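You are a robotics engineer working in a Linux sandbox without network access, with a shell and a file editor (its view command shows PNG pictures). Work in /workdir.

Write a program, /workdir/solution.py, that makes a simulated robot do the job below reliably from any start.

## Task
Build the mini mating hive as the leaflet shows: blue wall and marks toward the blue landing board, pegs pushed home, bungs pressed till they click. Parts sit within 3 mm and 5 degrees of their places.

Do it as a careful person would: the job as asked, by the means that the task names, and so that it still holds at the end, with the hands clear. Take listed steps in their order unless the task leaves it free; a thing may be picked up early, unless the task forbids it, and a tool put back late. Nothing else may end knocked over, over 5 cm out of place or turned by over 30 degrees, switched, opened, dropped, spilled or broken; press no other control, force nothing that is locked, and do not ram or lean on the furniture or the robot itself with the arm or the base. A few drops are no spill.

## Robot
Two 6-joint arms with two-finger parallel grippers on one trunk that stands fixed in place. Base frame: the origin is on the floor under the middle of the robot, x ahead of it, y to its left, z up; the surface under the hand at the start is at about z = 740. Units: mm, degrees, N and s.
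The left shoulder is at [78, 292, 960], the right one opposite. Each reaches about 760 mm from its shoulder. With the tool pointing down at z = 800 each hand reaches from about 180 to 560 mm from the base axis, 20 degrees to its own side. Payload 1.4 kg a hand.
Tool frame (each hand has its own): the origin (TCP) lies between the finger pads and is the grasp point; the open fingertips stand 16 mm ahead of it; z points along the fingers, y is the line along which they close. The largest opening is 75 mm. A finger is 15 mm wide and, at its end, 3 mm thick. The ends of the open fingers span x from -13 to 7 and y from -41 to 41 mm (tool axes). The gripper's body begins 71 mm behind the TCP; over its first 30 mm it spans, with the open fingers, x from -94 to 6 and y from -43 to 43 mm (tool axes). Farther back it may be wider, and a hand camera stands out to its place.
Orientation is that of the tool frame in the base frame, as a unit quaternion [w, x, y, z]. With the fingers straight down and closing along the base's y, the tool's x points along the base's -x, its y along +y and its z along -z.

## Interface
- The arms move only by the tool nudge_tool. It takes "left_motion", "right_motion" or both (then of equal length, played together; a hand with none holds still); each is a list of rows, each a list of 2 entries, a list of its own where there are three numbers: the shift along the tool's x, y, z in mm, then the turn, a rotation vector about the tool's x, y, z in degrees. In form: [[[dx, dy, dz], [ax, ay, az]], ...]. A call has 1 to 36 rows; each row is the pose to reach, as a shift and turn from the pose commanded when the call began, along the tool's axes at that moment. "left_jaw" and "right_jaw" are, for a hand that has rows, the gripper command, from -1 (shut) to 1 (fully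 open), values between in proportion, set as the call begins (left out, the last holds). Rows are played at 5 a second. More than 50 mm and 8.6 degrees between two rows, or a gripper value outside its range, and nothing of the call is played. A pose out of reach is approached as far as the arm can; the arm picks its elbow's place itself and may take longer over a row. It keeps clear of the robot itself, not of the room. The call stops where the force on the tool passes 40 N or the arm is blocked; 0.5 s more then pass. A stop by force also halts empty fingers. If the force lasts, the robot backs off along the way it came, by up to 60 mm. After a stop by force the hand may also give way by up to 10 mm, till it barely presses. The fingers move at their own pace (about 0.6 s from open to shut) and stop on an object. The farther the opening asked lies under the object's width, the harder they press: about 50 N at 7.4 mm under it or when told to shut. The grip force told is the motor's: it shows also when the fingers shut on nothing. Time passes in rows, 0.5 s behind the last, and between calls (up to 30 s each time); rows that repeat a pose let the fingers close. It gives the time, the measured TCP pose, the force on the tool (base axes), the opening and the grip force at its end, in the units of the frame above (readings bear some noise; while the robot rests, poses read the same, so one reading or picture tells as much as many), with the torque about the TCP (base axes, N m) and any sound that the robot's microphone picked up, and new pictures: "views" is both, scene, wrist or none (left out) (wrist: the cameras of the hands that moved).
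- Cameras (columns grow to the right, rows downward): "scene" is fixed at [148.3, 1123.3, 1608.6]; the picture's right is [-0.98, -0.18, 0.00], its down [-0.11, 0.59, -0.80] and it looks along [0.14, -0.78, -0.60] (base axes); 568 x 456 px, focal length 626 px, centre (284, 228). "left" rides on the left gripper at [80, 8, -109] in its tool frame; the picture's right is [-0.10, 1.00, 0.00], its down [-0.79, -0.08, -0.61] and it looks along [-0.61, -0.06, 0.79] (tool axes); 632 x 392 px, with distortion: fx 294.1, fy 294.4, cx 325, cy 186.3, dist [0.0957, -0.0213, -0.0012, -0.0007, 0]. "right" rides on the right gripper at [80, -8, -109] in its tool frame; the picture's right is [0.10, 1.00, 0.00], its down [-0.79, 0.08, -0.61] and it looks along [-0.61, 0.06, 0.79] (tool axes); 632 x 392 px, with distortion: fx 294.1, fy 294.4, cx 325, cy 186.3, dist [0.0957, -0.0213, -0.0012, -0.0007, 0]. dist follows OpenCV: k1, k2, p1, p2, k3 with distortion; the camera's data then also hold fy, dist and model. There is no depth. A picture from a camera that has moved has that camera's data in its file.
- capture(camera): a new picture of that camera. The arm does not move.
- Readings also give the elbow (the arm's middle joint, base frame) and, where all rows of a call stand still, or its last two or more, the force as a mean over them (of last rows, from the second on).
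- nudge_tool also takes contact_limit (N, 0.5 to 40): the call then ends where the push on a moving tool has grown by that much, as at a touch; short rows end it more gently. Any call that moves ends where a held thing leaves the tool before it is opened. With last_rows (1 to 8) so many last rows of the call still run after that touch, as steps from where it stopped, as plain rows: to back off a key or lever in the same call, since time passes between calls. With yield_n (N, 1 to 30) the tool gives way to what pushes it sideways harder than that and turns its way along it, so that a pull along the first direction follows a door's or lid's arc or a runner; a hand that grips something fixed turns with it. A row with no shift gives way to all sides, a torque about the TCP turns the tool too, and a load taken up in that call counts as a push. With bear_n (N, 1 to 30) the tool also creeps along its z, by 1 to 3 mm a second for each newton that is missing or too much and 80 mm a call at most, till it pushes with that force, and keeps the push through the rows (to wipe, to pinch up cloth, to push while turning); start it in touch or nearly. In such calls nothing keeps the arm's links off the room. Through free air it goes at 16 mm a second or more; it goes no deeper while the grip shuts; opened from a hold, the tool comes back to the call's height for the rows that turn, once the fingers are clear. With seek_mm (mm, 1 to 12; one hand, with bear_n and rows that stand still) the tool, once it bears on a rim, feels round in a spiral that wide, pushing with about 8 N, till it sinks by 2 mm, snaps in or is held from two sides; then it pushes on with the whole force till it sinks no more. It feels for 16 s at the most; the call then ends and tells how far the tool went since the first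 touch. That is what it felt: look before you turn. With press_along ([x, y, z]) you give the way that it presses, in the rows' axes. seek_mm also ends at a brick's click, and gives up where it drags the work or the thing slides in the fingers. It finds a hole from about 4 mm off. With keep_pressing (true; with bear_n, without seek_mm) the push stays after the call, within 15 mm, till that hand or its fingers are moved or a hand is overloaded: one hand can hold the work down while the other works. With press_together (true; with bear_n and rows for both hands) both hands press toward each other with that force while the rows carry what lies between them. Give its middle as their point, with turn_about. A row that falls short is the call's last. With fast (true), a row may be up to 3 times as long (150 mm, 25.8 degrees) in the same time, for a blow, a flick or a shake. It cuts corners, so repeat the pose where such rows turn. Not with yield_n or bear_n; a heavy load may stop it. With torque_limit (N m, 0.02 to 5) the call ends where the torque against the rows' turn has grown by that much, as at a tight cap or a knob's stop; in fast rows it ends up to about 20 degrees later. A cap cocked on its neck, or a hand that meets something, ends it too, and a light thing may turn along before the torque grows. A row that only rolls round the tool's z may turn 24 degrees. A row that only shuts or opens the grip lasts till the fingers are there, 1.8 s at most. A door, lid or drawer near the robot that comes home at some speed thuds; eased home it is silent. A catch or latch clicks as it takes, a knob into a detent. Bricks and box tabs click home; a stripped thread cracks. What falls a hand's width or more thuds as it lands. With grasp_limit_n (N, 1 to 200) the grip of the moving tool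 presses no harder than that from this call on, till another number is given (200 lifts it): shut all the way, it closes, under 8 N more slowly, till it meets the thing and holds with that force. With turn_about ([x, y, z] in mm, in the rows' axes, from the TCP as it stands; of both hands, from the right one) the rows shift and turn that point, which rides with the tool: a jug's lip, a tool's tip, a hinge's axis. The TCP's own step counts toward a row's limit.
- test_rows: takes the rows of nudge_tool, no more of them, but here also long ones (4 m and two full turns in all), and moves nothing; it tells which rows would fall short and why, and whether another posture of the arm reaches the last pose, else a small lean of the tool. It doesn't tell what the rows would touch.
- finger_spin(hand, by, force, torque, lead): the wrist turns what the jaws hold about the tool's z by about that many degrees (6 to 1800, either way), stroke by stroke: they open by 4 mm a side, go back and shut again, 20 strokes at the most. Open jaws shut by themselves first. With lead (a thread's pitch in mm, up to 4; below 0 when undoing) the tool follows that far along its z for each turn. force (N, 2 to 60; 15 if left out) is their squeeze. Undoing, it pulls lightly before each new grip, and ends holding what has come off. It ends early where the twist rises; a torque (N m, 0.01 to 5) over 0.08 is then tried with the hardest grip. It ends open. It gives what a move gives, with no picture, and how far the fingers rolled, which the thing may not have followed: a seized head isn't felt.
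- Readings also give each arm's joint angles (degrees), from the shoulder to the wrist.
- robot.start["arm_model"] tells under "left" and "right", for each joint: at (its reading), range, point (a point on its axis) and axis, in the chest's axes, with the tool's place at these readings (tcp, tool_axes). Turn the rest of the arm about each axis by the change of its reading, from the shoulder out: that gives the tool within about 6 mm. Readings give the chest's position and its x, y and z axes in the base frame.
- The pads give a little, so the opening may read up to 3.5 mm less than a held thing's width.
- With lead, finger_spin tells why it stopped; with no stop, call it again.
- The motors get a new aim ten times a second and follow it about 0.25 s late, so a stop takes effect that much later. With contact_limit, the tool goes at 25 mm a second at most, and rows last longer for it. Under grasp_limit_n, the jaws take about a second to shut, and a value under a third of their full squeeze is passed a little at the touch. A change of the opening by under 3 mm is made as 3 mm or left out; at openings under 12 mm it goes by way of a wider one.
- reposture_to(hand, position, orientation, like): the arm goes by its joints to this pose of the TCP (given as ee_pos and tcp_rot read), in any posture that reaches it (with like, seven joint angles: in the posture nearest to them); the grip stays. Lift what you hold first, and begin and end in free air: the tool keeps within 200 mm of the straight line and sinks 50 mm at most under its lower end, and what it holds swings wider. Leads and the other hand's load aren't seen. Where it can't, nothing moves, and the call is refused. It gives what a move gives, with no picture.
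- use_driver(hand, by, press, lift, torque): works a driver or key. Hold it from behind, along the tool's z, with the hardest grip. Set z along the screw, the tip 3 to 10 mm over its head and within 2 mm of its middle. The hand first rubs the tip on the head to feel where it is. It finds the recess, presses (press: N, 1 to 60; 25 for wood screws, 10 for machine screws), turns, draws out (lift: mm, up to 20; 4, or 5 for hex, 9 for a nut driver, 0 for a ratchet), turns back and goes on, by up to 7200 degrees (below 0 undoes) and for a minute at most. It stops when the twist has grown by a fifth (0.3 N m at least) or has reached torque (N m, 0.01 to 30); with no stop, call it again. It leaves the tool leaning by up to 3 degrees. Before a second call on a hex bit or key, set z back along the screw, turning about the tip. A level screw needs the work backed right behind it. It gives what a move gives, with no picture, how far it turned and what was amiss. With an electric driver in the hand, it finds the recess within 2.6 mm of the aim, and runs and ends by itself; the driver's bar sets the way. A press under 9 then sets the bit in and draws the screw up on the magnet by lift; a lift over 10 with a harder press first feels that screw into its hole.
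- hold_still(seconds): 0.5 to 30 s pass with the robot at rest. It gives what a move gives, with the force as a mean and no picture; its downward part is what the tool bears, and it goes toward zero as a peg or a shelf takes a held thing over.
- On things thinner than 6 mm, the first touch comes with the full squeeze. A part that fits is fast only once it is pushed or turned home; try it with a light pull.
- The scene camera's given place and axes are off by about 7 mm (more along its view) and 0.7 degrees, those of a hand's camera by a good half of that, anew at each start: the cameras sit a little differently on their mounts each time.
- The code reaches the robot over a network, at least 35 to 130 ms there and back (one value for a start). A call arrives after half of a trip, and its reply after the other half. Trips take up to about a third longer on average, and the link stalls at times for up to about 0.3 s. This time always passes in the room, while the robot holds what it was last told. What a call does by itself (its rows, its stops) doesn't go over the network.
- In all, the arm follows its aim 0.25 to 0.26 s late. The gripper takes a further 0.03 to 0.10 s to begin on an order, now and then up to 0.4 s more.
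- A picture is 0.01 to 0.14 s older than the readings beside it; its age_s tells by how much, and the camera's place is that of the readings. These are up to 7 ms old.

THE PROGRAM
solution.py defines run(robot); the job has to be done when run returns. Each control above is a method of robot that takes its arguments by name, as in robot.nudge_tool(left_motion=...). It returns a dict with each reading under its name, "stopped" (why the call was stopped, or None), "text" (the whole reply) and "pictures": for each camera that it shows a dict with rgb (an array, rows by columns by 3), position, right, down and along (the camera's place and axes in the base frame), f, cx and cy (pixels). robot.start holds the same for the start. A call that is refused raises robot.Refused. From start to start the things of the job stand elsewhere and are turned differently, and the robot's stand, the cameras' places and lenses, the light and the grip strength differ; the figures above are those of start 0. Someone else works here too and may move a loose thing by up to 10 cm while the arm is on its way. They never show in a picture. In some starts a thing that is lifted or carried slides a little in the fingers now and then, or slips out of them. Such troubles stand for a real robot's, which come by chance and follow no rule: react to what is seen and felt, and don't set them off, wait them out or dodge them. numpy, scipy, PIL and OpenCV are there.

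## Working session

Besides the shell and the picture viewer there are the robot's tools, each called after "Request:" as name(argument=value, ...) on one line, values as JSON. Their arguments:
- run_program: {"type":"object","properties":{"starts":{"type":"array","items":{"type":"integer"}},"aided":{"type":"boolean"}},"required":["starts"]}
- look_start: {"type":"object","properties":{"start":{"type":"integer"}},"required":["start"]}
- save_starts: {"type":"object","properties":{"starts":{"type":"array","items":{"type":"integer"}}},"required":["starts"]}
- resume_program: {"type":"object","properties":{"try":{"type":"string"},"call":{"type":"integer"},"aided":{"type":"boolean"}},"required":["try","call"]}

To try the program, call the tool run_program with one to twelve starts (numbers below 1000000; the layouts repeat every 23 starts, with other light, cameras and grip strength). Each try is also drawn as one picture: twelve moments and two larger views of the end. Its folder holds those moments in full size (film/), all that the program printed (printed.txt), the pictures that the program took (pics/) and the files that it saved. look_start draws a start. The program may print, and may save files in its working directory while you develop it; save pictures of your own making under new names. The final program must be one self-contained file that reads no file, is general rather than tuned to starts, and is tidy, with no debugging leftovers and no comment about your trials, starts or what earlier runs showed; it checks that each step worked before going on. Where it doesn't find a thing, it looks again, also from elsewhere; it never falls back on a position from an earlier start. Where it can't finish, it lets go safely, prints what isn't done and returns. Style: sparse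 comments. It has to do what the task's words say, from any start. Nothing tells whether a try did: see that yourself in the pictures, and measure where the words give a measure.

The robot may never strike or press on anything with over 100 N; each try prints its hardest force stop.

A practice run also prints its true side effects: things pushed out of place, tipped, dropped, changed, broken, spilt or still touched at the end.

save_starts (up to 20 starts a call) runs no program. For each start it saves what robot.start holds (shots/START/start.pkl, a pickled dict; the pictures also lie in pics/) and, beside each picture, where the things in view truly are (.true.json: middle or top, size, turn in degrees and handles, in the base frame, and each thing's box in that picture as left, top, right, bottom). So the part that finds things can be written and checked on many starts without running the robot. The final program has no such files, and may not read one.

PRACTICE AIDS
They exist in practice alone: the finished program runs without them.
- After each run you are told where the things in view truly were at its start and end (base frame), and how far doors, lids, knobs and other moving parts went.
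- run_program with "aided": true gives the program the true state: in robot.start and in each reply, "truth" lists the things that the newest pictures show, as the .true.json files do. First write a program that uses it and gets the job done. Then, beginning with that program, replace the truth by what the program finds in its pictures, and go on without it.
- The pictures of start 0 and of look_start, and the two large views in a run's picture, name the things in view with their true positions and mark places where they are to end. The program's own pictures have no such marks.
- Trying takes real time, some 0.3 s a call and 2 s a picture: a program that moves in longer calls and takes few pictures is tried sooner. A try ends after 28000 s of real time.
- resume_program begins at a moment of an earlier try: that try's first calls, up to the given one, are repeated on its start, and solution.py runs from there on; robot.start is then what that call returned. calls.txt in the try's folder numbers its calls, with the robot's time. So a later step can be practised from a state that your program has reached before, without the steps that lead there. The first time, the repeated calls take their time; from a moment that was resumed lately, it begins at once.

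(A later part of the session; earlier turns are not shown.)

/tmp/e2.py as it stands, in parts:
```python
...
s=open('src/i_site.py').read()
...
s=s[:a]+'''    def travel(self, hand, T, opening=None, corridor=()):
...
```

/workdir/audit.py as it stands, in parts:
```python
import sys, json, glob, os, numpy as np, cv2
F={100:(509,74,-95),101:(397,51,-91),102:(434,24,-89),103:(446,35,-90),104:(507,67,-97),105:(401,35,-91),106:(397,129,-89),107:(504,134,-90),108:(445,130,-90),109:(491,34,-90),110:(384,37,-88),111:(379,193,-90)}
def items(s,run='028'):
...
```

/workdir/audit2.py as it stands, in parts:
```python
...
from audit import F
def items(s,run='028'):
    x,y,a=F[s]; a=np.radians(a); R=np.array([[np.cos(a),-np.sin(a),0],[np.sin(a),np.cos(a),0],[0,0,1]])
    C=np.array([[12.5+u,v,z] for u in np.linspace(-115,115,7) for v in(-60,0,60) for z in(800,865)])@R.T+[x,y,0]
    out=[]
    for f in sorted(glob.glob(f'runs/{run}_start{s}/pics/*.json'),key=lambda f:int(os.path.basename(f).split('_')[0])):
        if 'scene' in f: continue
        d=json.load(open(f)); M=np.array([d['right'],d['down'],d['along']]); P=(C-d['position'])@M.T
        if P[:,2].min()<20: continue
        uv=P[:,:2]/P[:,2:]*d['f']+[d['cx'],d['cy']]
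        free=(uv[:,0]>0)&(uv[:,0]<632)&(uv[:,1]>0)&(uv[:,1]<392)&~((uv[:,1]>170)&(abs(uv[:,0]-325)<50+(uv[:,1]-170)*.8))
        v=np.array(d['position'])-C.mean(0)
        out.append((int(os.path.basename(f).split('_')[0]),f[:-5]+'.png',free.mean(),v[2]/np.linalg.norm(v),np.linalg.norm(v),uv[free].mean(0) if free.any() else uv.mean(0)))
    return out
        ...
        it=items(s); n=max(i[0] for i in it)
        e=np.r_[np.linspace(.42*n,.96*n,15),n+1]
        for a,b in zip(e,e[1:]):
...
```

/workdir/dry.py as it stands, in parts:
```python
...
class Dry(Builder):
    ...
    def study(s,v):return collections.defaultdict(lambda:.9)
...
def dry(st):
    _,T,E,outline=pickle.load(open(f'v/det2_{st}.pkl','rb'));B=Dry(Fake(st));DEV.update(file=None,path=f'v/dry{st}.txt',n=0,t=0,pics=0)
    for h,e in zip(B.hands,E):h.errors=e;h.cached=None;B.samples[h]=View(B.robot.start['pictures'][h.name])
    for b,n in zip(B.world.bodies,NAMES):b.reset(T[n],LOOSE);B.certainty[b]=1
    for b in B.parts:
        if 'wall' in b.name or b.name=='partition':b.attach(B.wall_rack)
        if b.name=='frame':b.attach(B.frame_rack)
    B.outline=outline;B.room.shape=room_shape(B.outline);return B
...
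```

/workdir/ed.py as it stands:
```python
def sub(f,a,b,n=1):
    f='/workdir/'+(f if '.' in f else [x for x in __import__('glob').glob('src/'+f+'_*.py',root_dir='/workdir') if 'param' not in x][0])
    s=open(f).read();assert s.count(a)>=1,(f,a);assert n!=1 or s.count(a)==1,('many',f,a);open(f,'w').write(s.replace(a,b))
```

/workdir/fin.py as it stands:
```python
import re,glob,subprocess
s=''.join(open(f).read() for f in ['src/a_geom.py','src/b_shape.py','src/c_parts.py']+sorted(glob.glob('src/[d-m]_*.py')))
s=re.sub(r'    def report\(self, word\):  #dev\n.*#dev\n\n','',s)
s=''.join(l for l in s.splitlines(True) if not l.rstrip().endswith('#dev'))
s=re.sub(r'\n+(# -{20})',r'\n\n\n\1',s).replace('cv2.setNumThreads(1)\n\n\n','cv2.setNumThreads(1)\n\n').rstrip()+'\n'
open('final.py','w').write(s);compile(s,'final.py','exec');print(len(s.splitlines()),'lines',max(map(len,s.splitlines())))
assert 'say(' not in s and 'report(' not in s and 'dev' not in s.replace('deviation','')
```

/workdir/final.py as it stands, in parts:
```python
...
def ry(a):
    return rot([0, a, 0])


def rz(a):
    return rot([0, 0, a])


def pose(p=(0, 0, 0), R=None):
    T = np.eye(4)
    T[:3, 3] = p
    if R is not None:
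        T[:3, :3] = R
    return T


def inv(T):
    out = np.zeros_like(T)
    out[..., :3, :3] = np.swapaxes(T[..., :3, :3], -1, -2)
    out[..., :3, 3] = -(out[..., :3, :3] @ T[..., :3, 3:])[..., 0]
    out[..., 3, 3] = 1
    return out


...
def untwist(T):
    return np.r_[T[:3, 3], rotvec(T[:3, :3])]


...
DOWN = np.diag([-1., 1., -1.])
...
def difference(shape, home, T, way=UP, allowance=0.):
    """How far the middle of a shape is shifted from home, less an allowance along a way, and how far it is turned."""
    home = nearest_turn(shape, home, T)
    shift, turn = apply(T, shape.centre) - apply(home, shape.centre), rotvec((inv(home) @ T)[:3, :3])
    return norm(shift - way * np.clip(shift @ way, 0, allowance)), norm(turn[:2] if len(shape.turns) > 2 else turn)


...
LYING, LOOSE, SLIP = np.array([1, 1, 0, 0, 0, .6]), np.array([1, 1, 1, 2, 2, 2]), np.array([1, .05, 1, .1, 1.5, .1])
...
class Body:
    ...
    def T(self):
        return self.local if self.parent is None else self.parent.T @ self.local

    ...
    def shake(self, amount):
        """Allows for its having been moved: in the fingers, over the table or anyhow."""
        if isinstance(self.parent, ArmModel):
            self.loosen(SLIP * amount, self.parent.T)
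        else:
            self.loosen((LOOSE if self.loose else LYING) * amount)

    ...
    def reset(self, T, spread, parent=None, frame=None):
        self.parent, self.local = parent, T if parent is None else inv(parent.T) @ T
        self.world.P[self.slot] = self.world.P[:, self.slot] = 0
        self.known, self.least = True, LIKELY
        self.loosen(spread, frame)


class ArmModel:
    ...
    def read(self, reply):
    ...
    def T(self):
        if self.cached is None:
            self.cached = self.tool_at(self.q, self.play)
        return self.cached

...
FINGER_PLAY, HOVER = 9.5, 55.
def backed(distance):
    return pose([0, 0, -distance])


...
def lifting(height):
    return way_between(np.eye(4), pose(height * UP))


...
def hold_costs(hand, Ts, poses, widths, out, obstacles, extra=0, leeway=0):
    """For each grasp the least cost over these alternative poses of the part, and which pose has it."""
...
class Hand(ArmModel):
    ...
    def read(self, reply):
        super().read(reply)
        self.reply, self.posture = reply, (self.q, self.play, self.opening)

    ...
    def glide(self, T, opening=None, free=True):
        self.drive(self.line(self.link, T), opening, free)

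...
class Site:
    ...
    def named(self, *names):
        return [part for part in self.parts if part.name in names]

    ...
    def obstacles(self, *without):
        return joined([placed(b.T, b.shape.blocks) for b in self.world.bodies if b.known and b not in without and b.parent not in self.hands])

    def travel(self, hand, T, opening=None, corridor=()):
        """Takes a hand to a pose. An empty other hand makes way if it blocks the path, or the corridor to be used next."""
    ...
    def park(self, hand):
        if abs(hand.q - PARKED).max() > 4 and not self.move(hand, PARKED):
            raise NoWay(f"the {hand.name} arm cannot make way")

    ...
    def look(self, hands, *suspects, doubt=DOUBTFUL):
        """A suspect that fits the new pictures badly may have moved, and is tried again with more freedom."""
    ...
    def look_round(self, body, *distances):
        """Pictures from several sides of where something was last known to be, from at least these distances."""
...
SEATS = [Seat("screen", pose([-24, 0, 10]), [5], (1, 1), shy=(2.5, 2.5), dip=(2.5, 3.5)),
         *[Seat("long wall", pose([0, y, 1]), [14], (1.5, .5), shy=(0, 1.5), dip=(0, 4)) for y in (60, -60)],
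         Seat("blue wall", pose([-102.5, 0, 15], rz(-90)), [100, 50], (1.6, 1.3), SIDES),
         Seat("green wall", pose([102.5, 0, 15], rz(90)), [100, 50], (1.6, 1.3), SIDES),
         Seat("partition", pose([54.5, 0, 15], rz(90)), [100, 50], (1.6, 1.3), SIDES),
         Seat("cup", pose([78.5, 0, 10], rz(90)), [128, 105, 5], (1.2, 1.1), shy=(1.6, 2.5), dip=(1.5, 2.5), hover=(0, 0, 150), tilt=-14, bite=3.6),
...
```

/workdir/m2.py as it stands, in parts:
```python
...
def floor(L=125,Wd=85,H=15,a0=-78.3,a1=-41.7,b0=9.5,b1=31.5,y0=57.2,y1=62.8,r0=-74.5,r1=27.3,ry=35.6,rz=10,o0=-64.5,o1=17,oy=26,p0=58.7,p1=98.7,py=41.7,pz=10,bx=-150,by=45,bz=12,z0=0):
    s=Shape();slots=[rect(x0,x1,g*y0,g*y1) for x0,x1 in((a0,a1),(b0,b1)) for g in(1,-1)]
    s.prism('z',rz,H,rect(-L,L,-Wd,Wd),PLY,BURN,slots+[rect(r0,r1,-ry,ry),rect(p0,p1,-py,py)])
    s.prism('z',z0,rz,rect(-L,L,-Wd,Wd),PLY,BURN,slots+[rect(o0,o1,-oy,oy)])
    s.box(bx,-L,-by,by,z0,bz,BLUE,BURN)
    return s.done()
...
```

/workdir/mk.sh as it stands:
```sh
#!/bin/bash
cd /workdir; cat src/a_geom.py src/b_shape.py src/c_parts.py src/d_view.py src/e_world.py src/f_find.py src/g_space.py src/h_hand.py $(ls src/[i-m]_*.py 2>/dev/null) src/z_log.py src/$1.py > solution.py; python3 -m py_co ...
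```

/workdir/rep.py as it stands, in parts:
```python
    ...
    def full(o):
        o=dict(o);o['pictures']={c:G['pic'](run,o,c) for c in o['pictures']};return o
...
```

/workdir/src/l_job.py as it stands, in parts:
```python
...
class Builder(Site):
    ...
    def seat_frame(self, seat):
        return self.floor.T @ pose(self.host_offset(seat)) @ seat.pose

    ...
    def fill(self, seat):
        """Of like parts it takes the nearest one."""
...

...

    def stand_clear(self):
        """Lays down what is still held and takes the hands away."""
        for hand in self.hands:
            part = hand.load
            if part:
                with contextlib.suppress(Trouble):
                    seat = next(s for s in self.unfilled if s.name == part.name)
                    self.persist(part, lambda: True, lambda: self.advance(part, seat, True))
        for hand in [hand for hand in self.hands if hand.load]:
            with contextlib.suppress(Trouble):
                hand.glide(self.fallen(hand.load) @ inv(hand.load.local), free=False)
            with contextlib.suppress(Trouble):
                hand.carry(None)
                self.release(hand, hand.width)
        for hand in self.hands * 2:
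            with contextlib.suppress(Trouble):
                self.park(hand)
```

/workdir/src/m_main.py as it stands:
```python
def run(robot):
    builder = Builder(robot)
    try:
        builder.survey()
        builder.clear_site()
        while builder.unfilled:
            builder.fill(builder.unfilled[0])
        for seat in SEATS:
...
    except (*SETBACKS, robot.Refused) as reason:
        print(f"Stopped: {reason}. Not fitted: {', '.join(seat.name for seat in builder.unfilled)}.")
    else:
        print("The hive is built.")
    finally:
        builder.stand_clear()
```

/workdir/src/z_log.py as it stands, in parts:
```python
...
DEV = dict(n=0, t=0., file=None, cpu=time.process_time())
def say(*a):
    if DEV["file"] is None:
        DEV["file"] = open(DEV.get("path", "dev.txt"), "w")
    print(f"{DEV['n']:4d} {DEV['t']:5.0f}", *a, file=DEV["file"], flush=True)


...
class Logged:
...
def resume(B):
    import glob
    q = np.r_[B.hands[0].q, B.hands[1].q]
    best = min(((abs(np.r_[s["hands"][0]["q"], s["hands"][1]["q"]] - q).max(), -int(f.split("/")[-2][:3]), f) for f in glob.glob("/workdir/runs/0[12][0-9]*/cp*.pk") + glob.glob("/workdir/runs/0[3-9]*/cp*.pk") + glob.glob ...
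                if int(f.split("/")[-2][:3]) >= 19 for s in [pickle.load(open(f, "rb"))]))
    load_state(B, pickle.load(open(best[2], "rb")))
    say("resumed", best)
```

```bash
cd /workdir && python3 - <<'E'
from ed import sub
sub('l','''    def stand_clear(self):''','''    def recheck(self, seat):
        """Pressing the bungs can jog a peg. One that no longer sits square is fitted again."""
        peg = next(part for part, home in self.seated.items() if np.allclose(home, seat.pose))
        peg.shake(2)
        missing = self.study(self.look_round(peg, 0, 0))[peg] < peg.least
        say(" recheck", missing, np.round(difference(peg.shape, self.seat_frame(seat), peg.T), 1), untwist(inv(self.seat_frame(seat)) @ peg.T).round(1))  #dev
        if missing or np.greater(difference(peg.shape, self.seat_frame(seat), peg.T), (2.5, 3)).any():
            del self.seated[peg]
            self.certainty[peg] = 0 if missing else 1
            self.unfilled.append(seat)
            self.fill(seat)

    def stand_clear(self):''')
sub('m','''            builder.fill(builder.unfilled[0])
''','''            builder.fill(builder.unfilled[0])
        for seat in SEATS:
            if seat.name == "peg":
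                builder.recheck(seat)
''')
E
cat > dry2.py <<'E'
exec(open('dry.py').read().split("if __name__")[0])
for st in map(int,sys.argv[1:]):
    B=dry(st); out=[]
    for seat in SEATS:
        p=next(p for p in B.named(seat.name) if p not in B.seated)
        p.reset(B.floor.T@seat.pose,LOOSE,B.floor);B.seated[p]=B.unfilled.pop(0).pose
    for h in B.hands: B.park(h)
    for seat in [s for s in SEATS if s.name=='peg']:
        peg=next(part for part, home in B.seated.items() if np.allclose(home, seat.pose))
        peg.local=seat.pose@pose([-1,0,0],rz(5)); n=DEV['n']; p0=DEV['pics']
        try: B.recheck(seat); out.append(f"ok calls {DEV['n']-n} pics {DEV['pics']-p0}")
        except Trouble as e: out.append('**'+str(e)); B.unfilled.clear(); B.seated[peg]=seat.pose
    print(st,out,flush=True)
E
(python3 dry2.py $(seq 0 2 22) > v/d2a.txt 2>&1 & python3 dry2.py $(seq 1 2 21) > v/d2b.txt 2>&1; wait); cat v/d2a.txt v/d2b.txt
```

```text
0 ['ok calls 10 pics 5', 'ok calls 11 pics 5']
2 ['ok calls 11 pics 5', 'ok calls 11 pics 5']
4 ['ok calls 10 pics 5', 'ok calls 11 pics 5']
6 ['ok calls 10 pics 5', 'ok calls 11 pics 5']
8 ['ok calls 10 pics 5', 'ok calls 12 pics 5']
10 ['ok calls 10 pics 5', 'ok calls 11 pics 5']
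12 ['ok calls 10 pics 5', 'ok calls 13 pics 5']
14 ['ok calls 10 pics 5', 'ok calls 11 pics 5']
16 ['ok calls 10 pics 5', 'ok calls 11 pics 5']
18 ['ok calls 10 pics 5', 'ok calls 11 pics 5']
20 ['ok calls 10 pics 5', 'ok calls 10 pics 5']
22 ['ok calls 10 pics 5', 'ok calls 12 pics 5']
1 ['ok calls 10 pics 5', 'ok calls 10 pics 5']
3 ['ok calls 11 pics 5', 'ok calls 11 pics 5']
5 ['ok calls 10 pics 5', 'ok calls 11 pics 5']
7 ['ok calls 11 pics 5', 'ok calls 11 pics 5']
9 ['ok calls 10 pics 5', 'ok calls 11 pics 5']
11 ['ok calls 10 pics 5', 'ok calls 11 pics 5']
13 ['ok calls 10 pics 5', 'ok calls 11 pics 5']
15 ['ok calls 10 pics 5', 'ok calls 10 pics 5']
17 ['ok calls 10 pics 5', 'ok calls 11 pics 5']
19 ['ok calls 10 pics 5', 'ok calls 10 pics 5']
21 ['ok calls 10 pics 5', 'ok calls 10 pics 5']
```

```bash
cd /workdir && cat > src/t16.py <<'E'

def jog(B, peg, seat, side):
    poses = np.array([pose([-11, side * 19, 9], rz(turn) @ ry(tilt) @ DOWN) @ backed(16) for turn in (0, 180, 90, -90) for tilt in range(-30, 31, 15)])
    costs = np.array([hold_costs(h, B.seat_frame(seat)[None], poses, np.full(len(poses), -FINGER_PLAY), lifting(0), B.obstacles())[0] + 3 * poses[:, 2, 2] for h in B.hands])
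    hand, T = B.hands[costs.min(1).argmin()], poses[costs.min(0).argmin()]
    say("jog", hand.name, costs.min())
    B.travel(hand, B.seat_frame(seat) @ T @ backed(HOVER), 0)
    B.look([hand]); hand.glide(B.seat_frame(seat) @ T); hand.glide(B.seat_frame(seat) @ T)
    hand.glide(B.seat_frame(seat) @ pose([-1.5, -side * 9, 0]) @ T, free=False)
    hand.glide(B.seat_frame(seat) @ T, free=False)
    hand.glide(hand.T @ backed(HOVER), free=False)
def run(robot):
    B = Builder(Logged(robot)); resume(B)
    seats = [s for s in SEATS if s.name == "peg"]
    try:
        for side in (0, 1, -1):
            say("ROUND", side)
            for seat in seats:
                peg = next(part for part, home in B.seated.items() if np.allclose(home, seat.pose))
                if side:
                    try: jog(B, peg, seat, side)
                    except Trouble as e: say("jog failed", e)
            for seat in seats:
                B.recheck(seat)
        say("ROUND last")
        for seat in seats:
            B.recheck(seat)
        B.stand_clear()
    except Exception as e:
        say(traceback.format_exc()); print(repr(e))
    print("".join(l for l in open("dev.txt") if any(k in l for k in ("ROUND", "recheck", "pinched", "TROUBLE", "jog", "!!", "pick"))))
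E
./mk.sh t16
```

```text
(no output)
```

Request:
resume_program(try="026_start45", call=721, aided=true)

```text
start 45: the program ran to its end; ended at 1620 s after 70 calls; force stops 0; side effects: none; picture: runs/029_start45/film.png
truly, at the start (base frame, mm): hive floor middle [396.0, 37.0, 747.0], turned -88.0 degrees; long side wall middle [484.0, 333.0, 807.0], turned -88.0 degrees; long side wall middle [517.0, 334.0, 807.0], turned -88.0 degrees; entrance wall middle [381.0, 330.0, 811.0], turned -88.0 degrees; vent wall middle [414.0, 331.0, 811.0], turned -88.0 degrees; feeder partition middle [451.0, 332.0, 800.0], turned -88.0 degrees; floor screen middle [217.0, 157.0, 750.0], turned -89.0 degrees; feeder cup middle [396.0, -356.0, 788.0], turned 175.0 degrees; feeder ladder middle [622.0, -269.0, 789.0], turned -107.0 degrees; mini frame middle [399.0, -215.0, 788.0], turned -78.0 degrees; mini frame middle [437.0, -207.0, 788.0], turned -78.0 degrees; mini frame middle [474.0, -200.0, 788.0], turned -78.0 degrees; mini frame middle [511.0, -192.0, 788.0], turned -78.0 degrees; entrance slide middle [201.0, 36.0, 776.0], turned 17.0 degrees; vent slide middle [247.0, 18.0, 798.0], turned -90.0 degrees; inner cover middle [247.0, -288.0, 751.0], turned -96.0 degrees
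truly, at the end (base frame, mm): hive floor middle [398.0, 36.0, 747.0], turned -88.0 degrees; long side wall middle [458.0, 25.0, 798.0], turned -88.0 degrees; long side wall middle [338.0, 22.0, 798.0], turned -88.0 degrees; entrance wall middle [396.0, 129.0, 817.0], turned -179.0 degrees; vent wall middle [402.0, -83.0, 817.0], turned 2.0 degrees; feeder partition middle [400.0, -31.0, 805.0], turned -178.0 degrees; vent slide middle [402.0, -93.0, 803.0], turned 2.0 degrees; inner cover middle [399.0, 24.0, 867.0], turned -88.0 degrees; hive lid middle [399.0, 24.0, 872.0], turned -88.0 degrees; locking peg middle [396.0, 125.0, 873.0], turned -89.0 degrees; locking peg middle [402.0, -78.0, 873.0], turned 91.0 degrees; bung middle [431.0, -49.0, 880.0], turned 172.0 degrees; bung middle [397.0, 82.0, 880.0], turned -136.0 degrees; wall rack middle [451.0, 332.0, 762.0], turned -88.0 degrees
 721  1462 ROUND 0
 725  1474  recheck False [0.8 0.9] [-0.9  0.4  0.1  0.6  0.5 -0.5]
 730  1488  recheck False [1.3 0.7] [-1.2 -0.5  0.  -0.7  0.1 -0. ]
 730  1488 ROUND 1
 730  1488 jog left inf
 737  1501 jog left inf
 737  1501 jog failed a pose is out of reach
 741  1511  recheck False [0.9 3.2] [-0.8 -0.5 -0.2  1.1  0.5  3. ]
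 748  1528    pinched 21.9 19.7
 756  1542  recheck False [1.2 1.5] [-1.2 -0.6 -0.  -1.4  0.1  0.6]
 756  1542 ROUND -1
 756  1542 jog left inf
 763  1557 jog left inf
 763  1557 jog failed a pose is out of reach
 767  1567  recheck False [0.7 3.7] [-0.4  0.9 -0.1  0.6 -0.2 -3.6]
 774  1583    pinched 21.6 19.6
 782  1596  recheck False [1.1 0.4] [-1.  -0.4  0.1 -0.2 -0.3 -0.1]
 782  1596 ROUND last
 786  1606  recheck False [0.9 1.1] [-0.6  0.7 -0.   0.3 -0.  -1. ]
 790  1615  recheck False [1.2 1.3] [-1.1 -0.5 -0.  -1.2 -0.3  0.4]
```

```bash
cd /workdir && python3 fin.py && cp final.py solution.py && diff final_028.py solution.py; grep -c "say(\|#dev" solution.py; python3 -c "import solution"
```

```text
2702 lines 175
2656a2657,2667
>     def recheck(self, seat):
>         """Pressing the bungs can jog a peg. One that no longer sits square is fitted again."""
>         peg = next(part for part, home in self.seated.items() if np.allclose(home, seat.pose))
>         peg.shake(2)
>         missing = self.study(self.look_round(peg, 0, 0))[peg] < peg.least
>         if missing or np.greater(difference(peg.shape, self.seat_frame(seat), peg.T), (2.5, 3)).any():
>             del self.seated[peg]
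>             self.certainty[peg] = 0 if missing else 1
>             self.unfilled.append(seat)
>             self.fill(seat)
> 
2682a2694,2696
>         for seat in SEATS:
>             if seat.name == "peg":
>                 builder.recheck(seat)
0
```

Request:
run_program(starts=[112,113,114,115,116,117,118,119,120,121], aided=false)

```text
start 112: the program ran to its end; ended at 1552 s after 741 calls; force stops 0; side effects: none; picture: runs/030_start112/film.png
truly, at the start (base frame, mm): hive floor middle [396.0, 139.0, 747.0], turned -90.0 degrees; long side wall middle [496.0, 436.0, 807.0], turned -70.0 degrees; long side wall middle [527.0, 448.0, 807.0], turned -70.0 degrees; entrance wall middle [400.0, 402.0, 811.0], turned -70.0 degrees; vent wall middle [431.0, 413.0, 811.0], turned -70.0 degrees; feeder partition middle [465.0, 425.0, 800.0], turned -70.0 degrees; floor screen middle [215.0, 250.0, 750.0], turned -85.0 degrees; feeder cup middle [671.0, -204.0, 788.0], turned -20.0 degrees; feeder ladder middle [530.0, -251.0, 789.0], turned 90.0 degrees; mini frame middle [437.0, -115.0, 788.0], turned -80.0 degrees; mini frame middle [475.0, -109.0, 788.0], turned -80.0 degrees; mini frame middle [512.0, -102.0, 788.0], turned -80.0 degrees; mini frame middle [549.0, -95.0, 788.0], turned -80.0 degrees; entrance slide middle [253.0, -29.0, 751.0], turned 154.0 degrees; vent slide middle [523.0, 56.0, 744.0], turned -1.0 degrees; inner cover middle [272.0, -212.0, 751.0], turned 95.0 degrees
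truly, at the end (base frame, mm): hive floor middle [400.0, 141.0, 747.0], turned -90.0 degrees; long side wall middle [460.0, 128.0, 798.0], turned -90.0 degrees; long side wall middle [340.0, 129.0, 798.0], turned -90.0 degrees; entrance wall middle [402.0, 234.0, 816.0], turned 180.0 degrees; vent wall middle [400.0, 23.0, 816.0], turned 0.0 degrees; feeder partition middle [400.0, 74.0, 805.0], turned 0.0 degrees; vent slide middle [399.0, 13.0, 803.0], turned 0.0 degrees; inner cover middle [401.0, 128.0, 866.0], turned -90.0 degrees; hive lid middle [401.0, 128.0, 871.0], turned -90.0 degrees; locking peg middle [400.0, 27.0, 873.0], turned 91.0 degrees; locking peg middle [401.0, 230.0, 873.0], turned -90.0 degrees; bung middle [431.0, 54.0, 879.0], turned -108.0 degrees; bung middle [402.0, 186.0, 879.0], turned 69.0 degrees; wall rack middle [465.0, 425.0, 762.0], turned -70.0 degrees
The hive is built.

start 113: the program ran to its end; ended at 1695 s after 776 calls; force stops 0; side effects: none; picture: runs/030_start113/film.png
truly, at the start (base frame, mm): hive floor middle [462.0, 163.0, 747.0], turned -91.0 degrees; long side wall middle [529.0, 497.0, 807.0], turned -92.0 degrees; long side wall middle [562.0, 496.0, 807.0], turned -92.0 degrees; entrance wall middle [426.0, 501.0, 811.0], turned -92.0 degrees; vent wall middle [459.0, 500.0, 811.0], turned -92.0 degrees; feeder partition middle [496.0, 498.0, 800.0], turned -92.0 degrees; floor screen middle [292.0, 272.0, 750.0], turned -79.0 degrees; feeder cup middle [498.0, -224.0, 788.0], turned -6.0 degrees; feeder ladder middle [399.0, -333.0, 789.0], turned -19.0 degrees; mini frame middle [453.0, -89.0, 788.0], turned -83.0 degrees; mini frame middle [491.0, -84.0, 788.0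], turned -83.0 degrees; mini frame middle [528.0, -79.0, 788.0], turned -83.0 degrees; mini frame middle [566.0, -75.0, 788.0], turned -83.0 degrees; entrance slide middle [265.0, 174.0, 798.0], turned -93.0 degrees; vent slide middle [311.0, 171.0, 798.0], turned -93.0 degrees; inner cover middle [341.0, -139.0, 751.0], turned -91.0 degrees
truly, at the end (base frame, mm): hive floor middle [467.0, 166.0, 747.0], turned -91.0 degrees; long side wall middle [527.0, 153.0, 798.0], turned -91.0 degrees; long side wall middle [407.0, 155.0, 798.0], turned -91.0 degrees; entrance wall middle [469.0, 260.0, 816.0], turned 179.0 degrees; vent wall middle [466.0, 48.0, 816.0], turned -1.0 degrees; feeder partition middle [466.0, 99.0, 805.0], turned 179.0 degrees; entrance slide middle [469.0, 269.0, 803.0], turned 179.0 degrees; inner cover middle [468.0, 153.0, 867.0], turned -91.0 degrees; hive lid middle [468.0, 154.0, 872.0], turned -91.0 degrees; locking peg middle [468.0, 256.0, 873.0], turned -91.0 degrees; locking peg middle [465.0, 52.0, 873.0], turned 89.0 degrees; bung middle [497.0, 79.0, 880.0], turned -22.0 degrees; bung middle [469.0, 211.0, 880.0], turned 26.0 degrees; wall rack middle [496.0, 498.0, 762.0], turned -92.0 degrees
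The hive is built.

start 114: the program ran to its end; ended at 1574 s after 765 calls; force stops 0; side effects: none; picture: runs/030_start114/film.png
truly, at the start (base frame, mm): hive floor middle [396.0, 37.0, 747.0], turned -88.0 degrees; long side wall middle [484.0, 333.0, 807.0], turned -88.0 degrees; long side wall middle [517.0, 334.0, 807.0], turned -88.0 degrees; entrance wall middle [381.0, 330.0, 811.0], turned -88.0 degrees; vent wall middle [414.0, 331.0, 811.0], turned -88.0 degrees; feeder partition middle [451.0, 332.0, 800.0], turned -88.0 degrees; floor screen middle [217.0, 157.0, 750.0], turned -89.0 degrees; feeder cup middle [396.0, -356.0, 788.0], turned 175.0 degrees; feeder ladder middle [622.0, -269.0, 789.0], turned -107.0 degrees; mini frame middle [399.0, -215.0, 788.0], turned -78.0 degrees; mini frame middle [437.0, -207.0, 788.0], turned -78.0 degrees; mini frame middle [474.0, -200.0, 788.0], turned -78.0 degrees; mini frame middle [511.0, -192.0, 788.0], turned -78.0 degrees; entrance slide middle [201.0, 36.0, 776.0], turned 17.0 degrees; vent slide middle [247.0, 18.0, 798.0], turned -90.0 degrees; inner cover middle [247.0, -288.0, 751.0], turned -96.0 degrees
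truly, at the end (base frame, mm): hive floor middle [397.0, 35.0, 747.0], turned -89.0 degrees; long side wall middle [458.0, 24.0, 798.0], turned -89.0 degrees; long side wall middle [338.0, 21.0, 798.0], turned -89.0 degrees; entrance wall middle [396.0, 128.0, 816.0], turned -179.0 degrees; vent wall middle [401.0, -84.0, 816.0], turned 2.0 degrees; feeder partition middle [399.0, -33.0, 805.0], turned -179.0 degrees; vent slide middle [401.0, -93.0, 803.0], turned 2.0 degrees; inner cover middle [399.0, 22.0, 867.0], turned -89.0 degrees; hive lid middle [398.0, 22.0, 872.0], turned -89.0 degrees; locking peg middle [401.0, -79.0, 873.0], turned 92.0 degrees; locking peg middle [396.0, 124.0, 873.0], turned -90.0 degrees; bung middle [431.0, -51.0, 879.0], turned -179.0 degrees; bung middle [398.0, 80.0, 880.0], turned -155.0 degrees; wall rack middle [451.0, 332.0, 762.0], turned -88.0 degrees
The hive is built.

start 115: the program ran to its end; ended at 1672 s after 777 calls; force stops 0; side effects: none; picture: runs/030_start115/film.png
truly, at the start (base frame, mm): hive floor middle [395.0, 73.0, 747.0], turned -91.0 degrees; long side wall middle [475.0, 361.0, 807.0], turned -96.0 degrees; long side wall middle [508.0, 357.0, 807.0], turned -96.0 degrees; entrance wall middle [373.0, 372.0, 811.0], turned -96.0 degrees; vent wall middle [406.0, 369.0, 811.0], turned -96.0 degrees; feeder partition middle [442.0, 365.0, 800.0], turned -96.0 degrees; floor screen middle [229.0, 190.0, 750.0], turned 6.0 degrees; feeder cup middle [485.0, -299.0, 788.0], turned -70.0 degrees; feeder ladder middle [490.0, -427.0, 789.0], turned 71.0 degrees; mini frame middle [491.0, -163.0, 788.0], turned -91.0 degrees; mini frame middle [529.0, -163.0, 788.0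], turned -91.0 degrees; mini frame middle [567.0, -164.0, 788.0], turned -91.0 degrees; mini frame middle [605.0, -164.0, 788.0], turned -91.0 degrees; entrance slide middle [211.0, 104.0, 798.0], turned -96.0 degrees; vent slide middle [540.0, 148.0, 744.0], turned 4.0 degrees; inner cover middle [333.0, -209.0, 751.0], turned -95.0 degrees
truly, at the end (base frame, mm): hive floor middle [395.0, 73.0, 747.0], turned -91.0 degrees; long side wall middle [455.0, 60.0, 798.0], turned -91.0 degrees; long side wall middle [335.0, 61.0, 798.0], turned -91.0 degrees; entrance wall middle [396.0, 167.0, 816.0], turned 179.0 degrees; vent wall middle [394.0, -45.0, 817.0], turned -1.0 degrees; feeder partition middle [394.0, 6.0, 805.0], turned 179.0 degrees; entrance slide middle [396.0, 177.0, 803.0], turned 179.0 degrees; vent slide middle [394.0, -55.0, 803.0], turned -1.0 degrees; inner cover middle [395.0, 61.0, 867.0], turned -91.0 degrees; hive lid middle [396.0, 61.0, 872.0], turned -91.0 degrees; locking peg middle [395.0, -41.0, 873.0], turned 90.0 degrees; locking peg middle [396.0, 163.0, 873.0], turned -91.0 degrees; bung middle [425.0, -13.0, 880.0], turned 79.0 degrees; bung middle [396.0, 119.0, 880.0], turned -33.0 degrees; wall rack middle [442.0, 365.0, 762.0], turned -96.0 degrees
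The hive is built.

start 116: the program ran to its end; ended at 1541 s after 733 calls; force stops 0; side effects: none; picture: runs/030_start116/film.png
truly, at the start (base frame, mm): hive floor middle [445.0, 139.0, 747.0], turned -96.0 degrees; long side wall middle [520.0, 470.0, 807.0], turned -87.0 degrees; long side wall middle [553.0, 472.0, 807.0], turned -87.0 degrees; entrance wall middle [418.0, 465.0, 811.0], turned -87.0 degrees; vent wall middle [451.0, 467.0, 811.0], turned -87.0 degrees; feeder partition middle [487.0, 468.0, 800.0], turned -87.0 degrees; floor screen middle [286.0, 206.0, 750.0], turned 98.0 degrees; feeder cup middle [663.0, -261.0, 788.0], turned 42.0 degrees; feeder ladder middle [402.0, -283.0, 789.0], turned 66.0 degrees; mini frame middle [452.0, -118.0, 788.0], turned -114.0 degrees; mini frame middle [487.0, -133.0, 788.0], turned -114.0 degrees; mini frame middle [522.0, -149.0, 788.0], turned -114.0 degrees; mini frame middle [556.0, -164.0, 788.0], turned -114.0 degrees; entrance slide middle [203.0, 108.0, 798.0], turned -89.0 degrees; vent slide middle [249.0, 109.0, 798.0], turned -89.0 degrees; inner cover middle [254.0, -207.0, 751.0], turned -103.0 degrees
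truly, at the end (base frame, mm): hive floor middle [444.0, 137.0, 747.0], turned -96.0 degrees; long side wall middle [383.0, 130.0, 798.0], turned -96.0 degrees; entrance wall middle [453.0, 230.0, 816.0], turned 174.0 degrees; vent wall middle [432.0, 19.0, 816.0], turned -6.0 degrees; feeder partition middle [437.0, 70.0, 805.0], turned 174.0 degrees; inner cover middle [443.0, 124.0, 867.0], turned -96.0 degrees; hive lid middle [443.0, 124.0, 872.0], turned -96.0 degrees; locking peg middle [432.0, 23.0, 873.0], turned 84.0 degrees; bung middle [449.0, 181.0, 880.0], turned -138.0 degrees; bung middle [465.0, 47.0, 880.0], turned -112.0 degrees; wall rack middle [487.0, 468.0, 762.0], turned -87.0 degrees
The hive is built.

start 117: the program ran to its end; ended at 1844 s after 855 calls; force stops 0; side effects: none; picture: runs/030_start117/film.png
truly, at the start (base frame, mm): hive floor middle [445.0, 130.0, 747.0], turned -90.0 degrees; long side wall middle [555.0, 459.0, 807.0], turned -93.0 degrees; long side wall middle [588.0, 457.0, 807.0], turned -93.0 degrees; entrance wall middle [453.0, 466.0, 811.0], turned -93.0 degrees; vent wall middle [486.0, 464.0, 811.0], turned -93.0 degrees; feeder partition middle [522.0, 461.0, 800.0], turned -93.0 degrees; floor screen middle [288.0, 225.0, 750.0], turned 6.0 degrees; feeder cup middle [465.0, -255.0, 788.0], turned 68.0 degrees; feeder ladder middle [678.0, -213.0, 789.0], turned -178.0 degrees; mini frame middle [442.0, -118.0, 788.0], turned -97.0 degrees; mini frame middle [480.0, -122.0, 788.0], turned -97.0 degrees; mini frame middle [517.0, -127.0, 788.0], turned -97.0 degrees; mini frame middle [555.0, -132.0, 788.0], turned -97.0 degrees; entrance slide middle [236.0, 102.0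, 798.0], turned -87.0 degrees; vent slide middle [592.0, 52.0, 744.0], turned -150.0 degrees; inner cover middle [306.0, -195.0, 751.0], turned -97.0 degrees
truly, at the end (base frame, mm): hive floor middle [445.0, 132.0, 747.0], turned -90.0 degrees; long side wall middle [385.0, 119.0, 798.0], turned -90.0 degrees; entrance wall middle [446.0, 225.0, 817.0], turned -180.0 degrees; vent wall middle [446.0, 14.0, 817.0], turned 0.0 degrees; feeder partition middle [446.0, 65.0, 805.0], turned -180.0 degrees; inner cover middle [446.0, 119.0, 867.0], turned -90.0 degrees; hive lid middle [446.0, 119.0, 872.0], turned -90.0 degrees; locking peg middle [445.0, 17.0, 873.0], turned 90.0 degrees; locking peg middle [445.0, 221.0, 873.0], turned -90.0 degrees; bung middle [476.0, 45.0, 880.0], turned 143.0 degrees; bung middle [445.0, 177.0, 880.0], turned 44.0 degrees; wall rack middle [513.0, 443.0, 762.0], turned -95.0 degrees
The hive is built.

start 118: the program ran to its end; ended at 1637 s after 798 calls; force stops 0; side effects: none; picture: runs/030_start118/film.png
truly, at the start (base frame, mm): hive floor middle [395.0, 80.0, 747.0], turned -90.0 degrees; long side wall middle [505.0, 351.0, 807.0], turned -80.0 degrees; long side wall middle [537.0, 357.0, 807.0], turned -80.0 degrees; entrance wall middle [404.0, 333.0, 811.0], turned -80.0 degrees; vent wall middle [436.0, 339.0, 811.0], turned -80.0 degrees; feeder partition middle [472.0, 345.0, 800.0], turned -80.0 degrees; floor screen middle [223.0, 167.0, 750.0], turned -33.0 degrees; feeder cup middle [620.0, -342.0, 788.0], turned 88.0 degrees; feeder ladder middle [463.0, -339.0, 789.0], turned 117.0 degrees; mini frame middle [391.0, -159.0, 788.0], turned -121.0 degrees; mini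 frame middle [423.0, -178.0, 788.0], turned -121.0 degrees; mini frame middle [456.0, -198.0, 788.0], turned -121.0 degrees; mini frame middle [488.0, -218.0, 788.0], turned -121.0 degrees; entrance slide middle [303.0, 106.0, 754.0], turned 128.0 degrees; vent slide middle [553.0, -6.0, 744.0], turned -155.0 degrees; inner cover middle [246.0, -230.0, 751.0], turned -91.0 degrees
truly, at the end (base frame, mm): hive floor middle [395.0, 83.0, 747.0], turned -90.0 degrees; long side wall middle [456.0, 70.0, 798.0], turned -90.0 degrees; long side wall middle [336.0, 71.0, 798.0], turned -90.0 degrees; entrance wall middle [396.0, 176.0, 816.0], turned 180.0 degrees; vent wall middle [395.0, -35.0, 817.0], turned 0.0 degrees; feeder partition middle [395.0, 16.0, 805.0], turned 0.0 degrees; entrance slide middle [396.0, 186.0, 803.0], turned 180.0 degrees; inner cover middle [396.0, 70.0, 867.0], turned -90.0 degrees; hive lid middle [396.0, 70.0, 872.0], turned -90.0 degrees; locking peg middle [396.0, 172.0, 873.0], turned -90.0 degrees; locking peg middle [396.0, -31.0, 873.0], turned 90.0 degrees; bung middle [396.0, 128.0, 880.0], turned -15.0 degrees; bung middle [426.0, -4.0, 880.0], turned -109.0 degrees; wall rack middle [472.0, 345.0, 762.0], turned -80.0 degrees
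The hive is built.

start 119: the program ran to its end; ended at 1534 s after 697 calls; force stops 0; side effects: none; picture: runs/030_start119/film.png
truly, at the start (base frame, mm): hive floor middle [467.0, 32.0, 747.0], turned -91.0 degrees; long side wall middle [566.0, 351.0, 807.0], turned -97.0 degrees; long side wall middle [599.0, 347.0, 807.0], turned -97.0 degrees; entrance wall middle [465.0, 363.0, 811.0], turned -97.0 degrees; vent wall middle [497.0, 359.0, 811.0], turned -97.0 degrees; feeder partition middle [533.0, 355.0, 800.0], turned -97.0 degrees; floor screen middle [313.0, 119.0, 750.0], turned 110.0 degrees; feeder cup middle [346.0, -473.0, 788.0], turned 160.0 degrees; feeder ladder middle [433.0, -384.0, 789.0], turned 149.0 degrees; mini frame middle [422.0, -213.0, 788.0], turned -101.0 degrees; mini frame middle [459.0, -221.0, 788.0], turned -101.0 degrees; mini frame middle [497.0, -229.0, 788.0], turned -101.0 degrees; mini frame middle [534.0, -236.0, 788.0], turned -101.0 degrees; entrance slide middle [243.0, 19.0, 798.0], turned -90.0 degrees; vent slide middle [289.0, 18.0, 798.0], turned -90.0 degrees; inner cover middle [285.0, -288.0, 751.0], turned -92.0 degrees
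truly, at the end (base frame, mm): hive floor middle [470.0, 32.0, 747.0], turned -91.0 degrees; long side wall middle [410.0, 21.0, 798.0], turned -91.0 degrees; entrance wall middle [473.0, 125.0, 817.0], turned 179.0 degrees; vent wall middle [468.0, -86.0, 817.0], turned -1.0 degrees; feeder partition middle [468.0, -35.0, 805.0], turned 179.0 degrees; mini frame middle [472.0, 95.0, 816.0], turned 179.0 degrees; inner cover middle [471.0, 19.0, 867.0], turned -91.0 degrees; hive lid middle [470.0, 19.0, 872.0], turned -91.0 degrees; locking peg middle [473.0, 121.0, 873.0], turned -92.0 degrees; locking peg middle [468.0, -82.0, 873.0], turned 89.0 degrees; bung middle [472.0, 77.0, 880.0], turned 48.0 degrees; bung middle [499.0, -55.0, 880.0], turned 178.0 degrees
The hive is built.

start 120: the program ran to its end; ended at 1492 s after 747 calls; force stops 0; side effects: none; picture: runs/030_start120/film.png
truly, at the start (base frame, mm): hive floor middle [477.0, 12.0, 747.0], turned -91.0 degrees; long side wall middle [530.0, 373.0, 807.0], turned -98.0 degrees; long side wall middle [563.0, 369.0, 807.0], turned -98.0 degrees; entrance wall middle [429.0, 388.0, 811.0], turned -98.0 degrees; vent wall middle [461.0, 383.0, 811.0], turned -98.0 degrees; feeder partition middle [497.0, 378.0, 800.0], turned -98.0 degrees; floor screen middle [266.0, 140.0, 750.0], turned -2.0 degrees; feeder cup middle [619.0, -286.0, 788.0], turned 156.0 degrees; feeder ladder middle [478.0, -450.0, 789.0], turned 128.0 degrees; mini frame middle [416.0, -232.0, 788.0], turned -86.0 degrees; mini frame middle [454.0, -229.0, 788.0], turned -86.0 degrees; mini frame middle [492.0, -226.0, 788.0], turned -86.0 degrees; mini frame middle [530.0, -224.0, 788.0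], turned -86.0 degrees; entrance slide middle [207.0, 21.0, 744.0], turned 167.0 degrees; vent slide middle [269.0, -170.0, 744.0], turned 43.0 degrees; inner cover middle [298.0, -361.0, 751.0], turned -95.0 degrees
truly, at the end (base frame, mm): hive floor middle [482.0, 12.0, 747.0], turned -90.0 degrees; long side wall middle [542.0, 0.0, 798.0], turned -90.0 degrees; long side wall middle [422.0, 1.0, 798.0], turned -90.0 degrees; entrance wall middle [483.0, 106.0, 816.0], turned 180.0 degrees; vent wall middle [481.0, -105.0, 816.0], turned 0.0 degrees; feeder partition middle [481.0, -54.0, 805.0], turned 180.0 degrees; mini frame middle [482.0, 75.0, 816.0], turned 180.0 degrees; inner cover middle [482.0, 0.0, 867.0], turned -91.0 degrees; hive lid middle [482.0, 1.0, 872.0], turned -90.0 degrees; locking peg middle [482.0, -101.0, 873.0], turned 90.0 degrees; locking peg middle [482.0, 102.0, 873.0], turned -90.0 degrees; bung middle [483.0, 58.0, 880.0], turned 8.0 degrees; bung middle [512.0, -74.0, 880.0], turned -141.0 degrees; wall rack middle [497.0, 378.0, 762.0], turned -98.0 degrees
The hive is built.

start 121: the program ran to its end; ended at 1680 s after 771 calls; force stops 0; side effects: none; picture: runs/030_start121/film.png
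truly, at the start (base frame, mm): hive floor middle [445.0, 80.0, 747.0], turned -90.0 degrees; long side wall middle [559.0, 359.0, 807.0], turned -80.0 degrees; long side wall middle [592.0, 364.0, 807.0], turned -80.0 degrees; entrance wall middle [458.0, 341.0, 811.0], turned -80.0 degrees; vent wall middle [491.0, 347.0, 811.0], turned -80.0 degrees; feeder partition middle [527.0, 353.0, 800.0], turned -80.0 degrees; floor screen middle [280.0, 193.0, 750.0], turned -99.0 degrees; feeder cup middle [637.0, -296.0, 788.0], turned 38.0 degrees; feeder ladder middle [533.0, -386.0, 789.0], turned 57.0 degrees; mini frame middle [434.0, -186.0, 788.0], turned -103.0 degrees; mini frame middle [471.0, -195.0, 788.0], turned -103.0 degrees; mini frame middle [508.0, -204.0, 788.0], turned -103.0 degrees; mini frame middle [545.0, -213.0, 788.0], turned -103.0 degrees; entrance slide middle [271.0, -63.0, 751.0], turned -163.0 degrees; vent slide middle [297.0, 68.0, 798.0], turned -90.0 degrees; inner cover middle [298.0, -254.0, 751.0], turned -97.0 degrees
truly, at the end (base frame, mm): hive floor middle [448.0, 80.0, 747.0], turned -90.0 degrees; long side wall middle [508.0, 67.0, 798.0], turned -90.0 degrees; long side wall middle [388.0, 68.0, 798.0], turned -90.0 degrees; entrance wall middle [449.0, 174.0, 816.0], turned 180.0 degrees; vent wall middle [448.0, -38.0, 816.0], turned 0.0 degrees; feeder partition middle [448.0, 13.0, 805.0], turned 180.0 degrees; vent slide middle [448.0, -48.0, 803.0], turned 0.0 degrees; inner cover middle [449.0, 68.0, 867.0], turned -90.0 degrees; hive lid middle [449.0, 68.0, 871.0], turned -90.0 degrees; locking peg middle [449.0, 169.0, 873.0], turned -91.0 degrees; locking peg middle [448.0, -34.0, 873.0], turned 90.0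 degrees; bung middle [479.0, -7.0, 880.0], turned -18.0 degrees; bung middle [449.0, 126.0, 879.0], turned -110.0 degrees; wall rack middle [527.0, 354.0, 762.0], turned -81.0 degrees
The hive is built.
```

```bash
cd /workdir && cmp solution.py runs/030_start112/solution.py && echo same && python3 - <<'E'
import re
s=open('audit.py').read()
s=s.replace("111:(379,193,-90)}","111:(379,193,-90),112:(400,141,-90),113:(467,166,-91),114:(397,35,-89),115:(395,73,-91),116:(444,137,-96),117:(445,132,-90),118:(395,83,-90),119:(470,32,-91),120:(482,12,-90),121:(448,80,-90)}").replace("run='028'","run='030'")
open('audit.py','w').write(s)
s=open('audit2.py').read().replace("run='028'","run='030'").replace("np.linspace(.42*n,.96*n,15)","np.linspace(.36*n,.97*n,15)")
open('audit2.py','w').write(s)
E
rm -f v/a.png v/au_*; for p in "112 113" "114 115" "116 117" "118 119" "120 121"; do python3 audit2.py $p; mv v/a.png v/au_${p// /_}.png; done; ls v/au_*
```

```text
same
v/au_112_113.png
v/au_114_115.png
v/au_116_117.png
v/au_118_119.png
v/au_120_121.png
```

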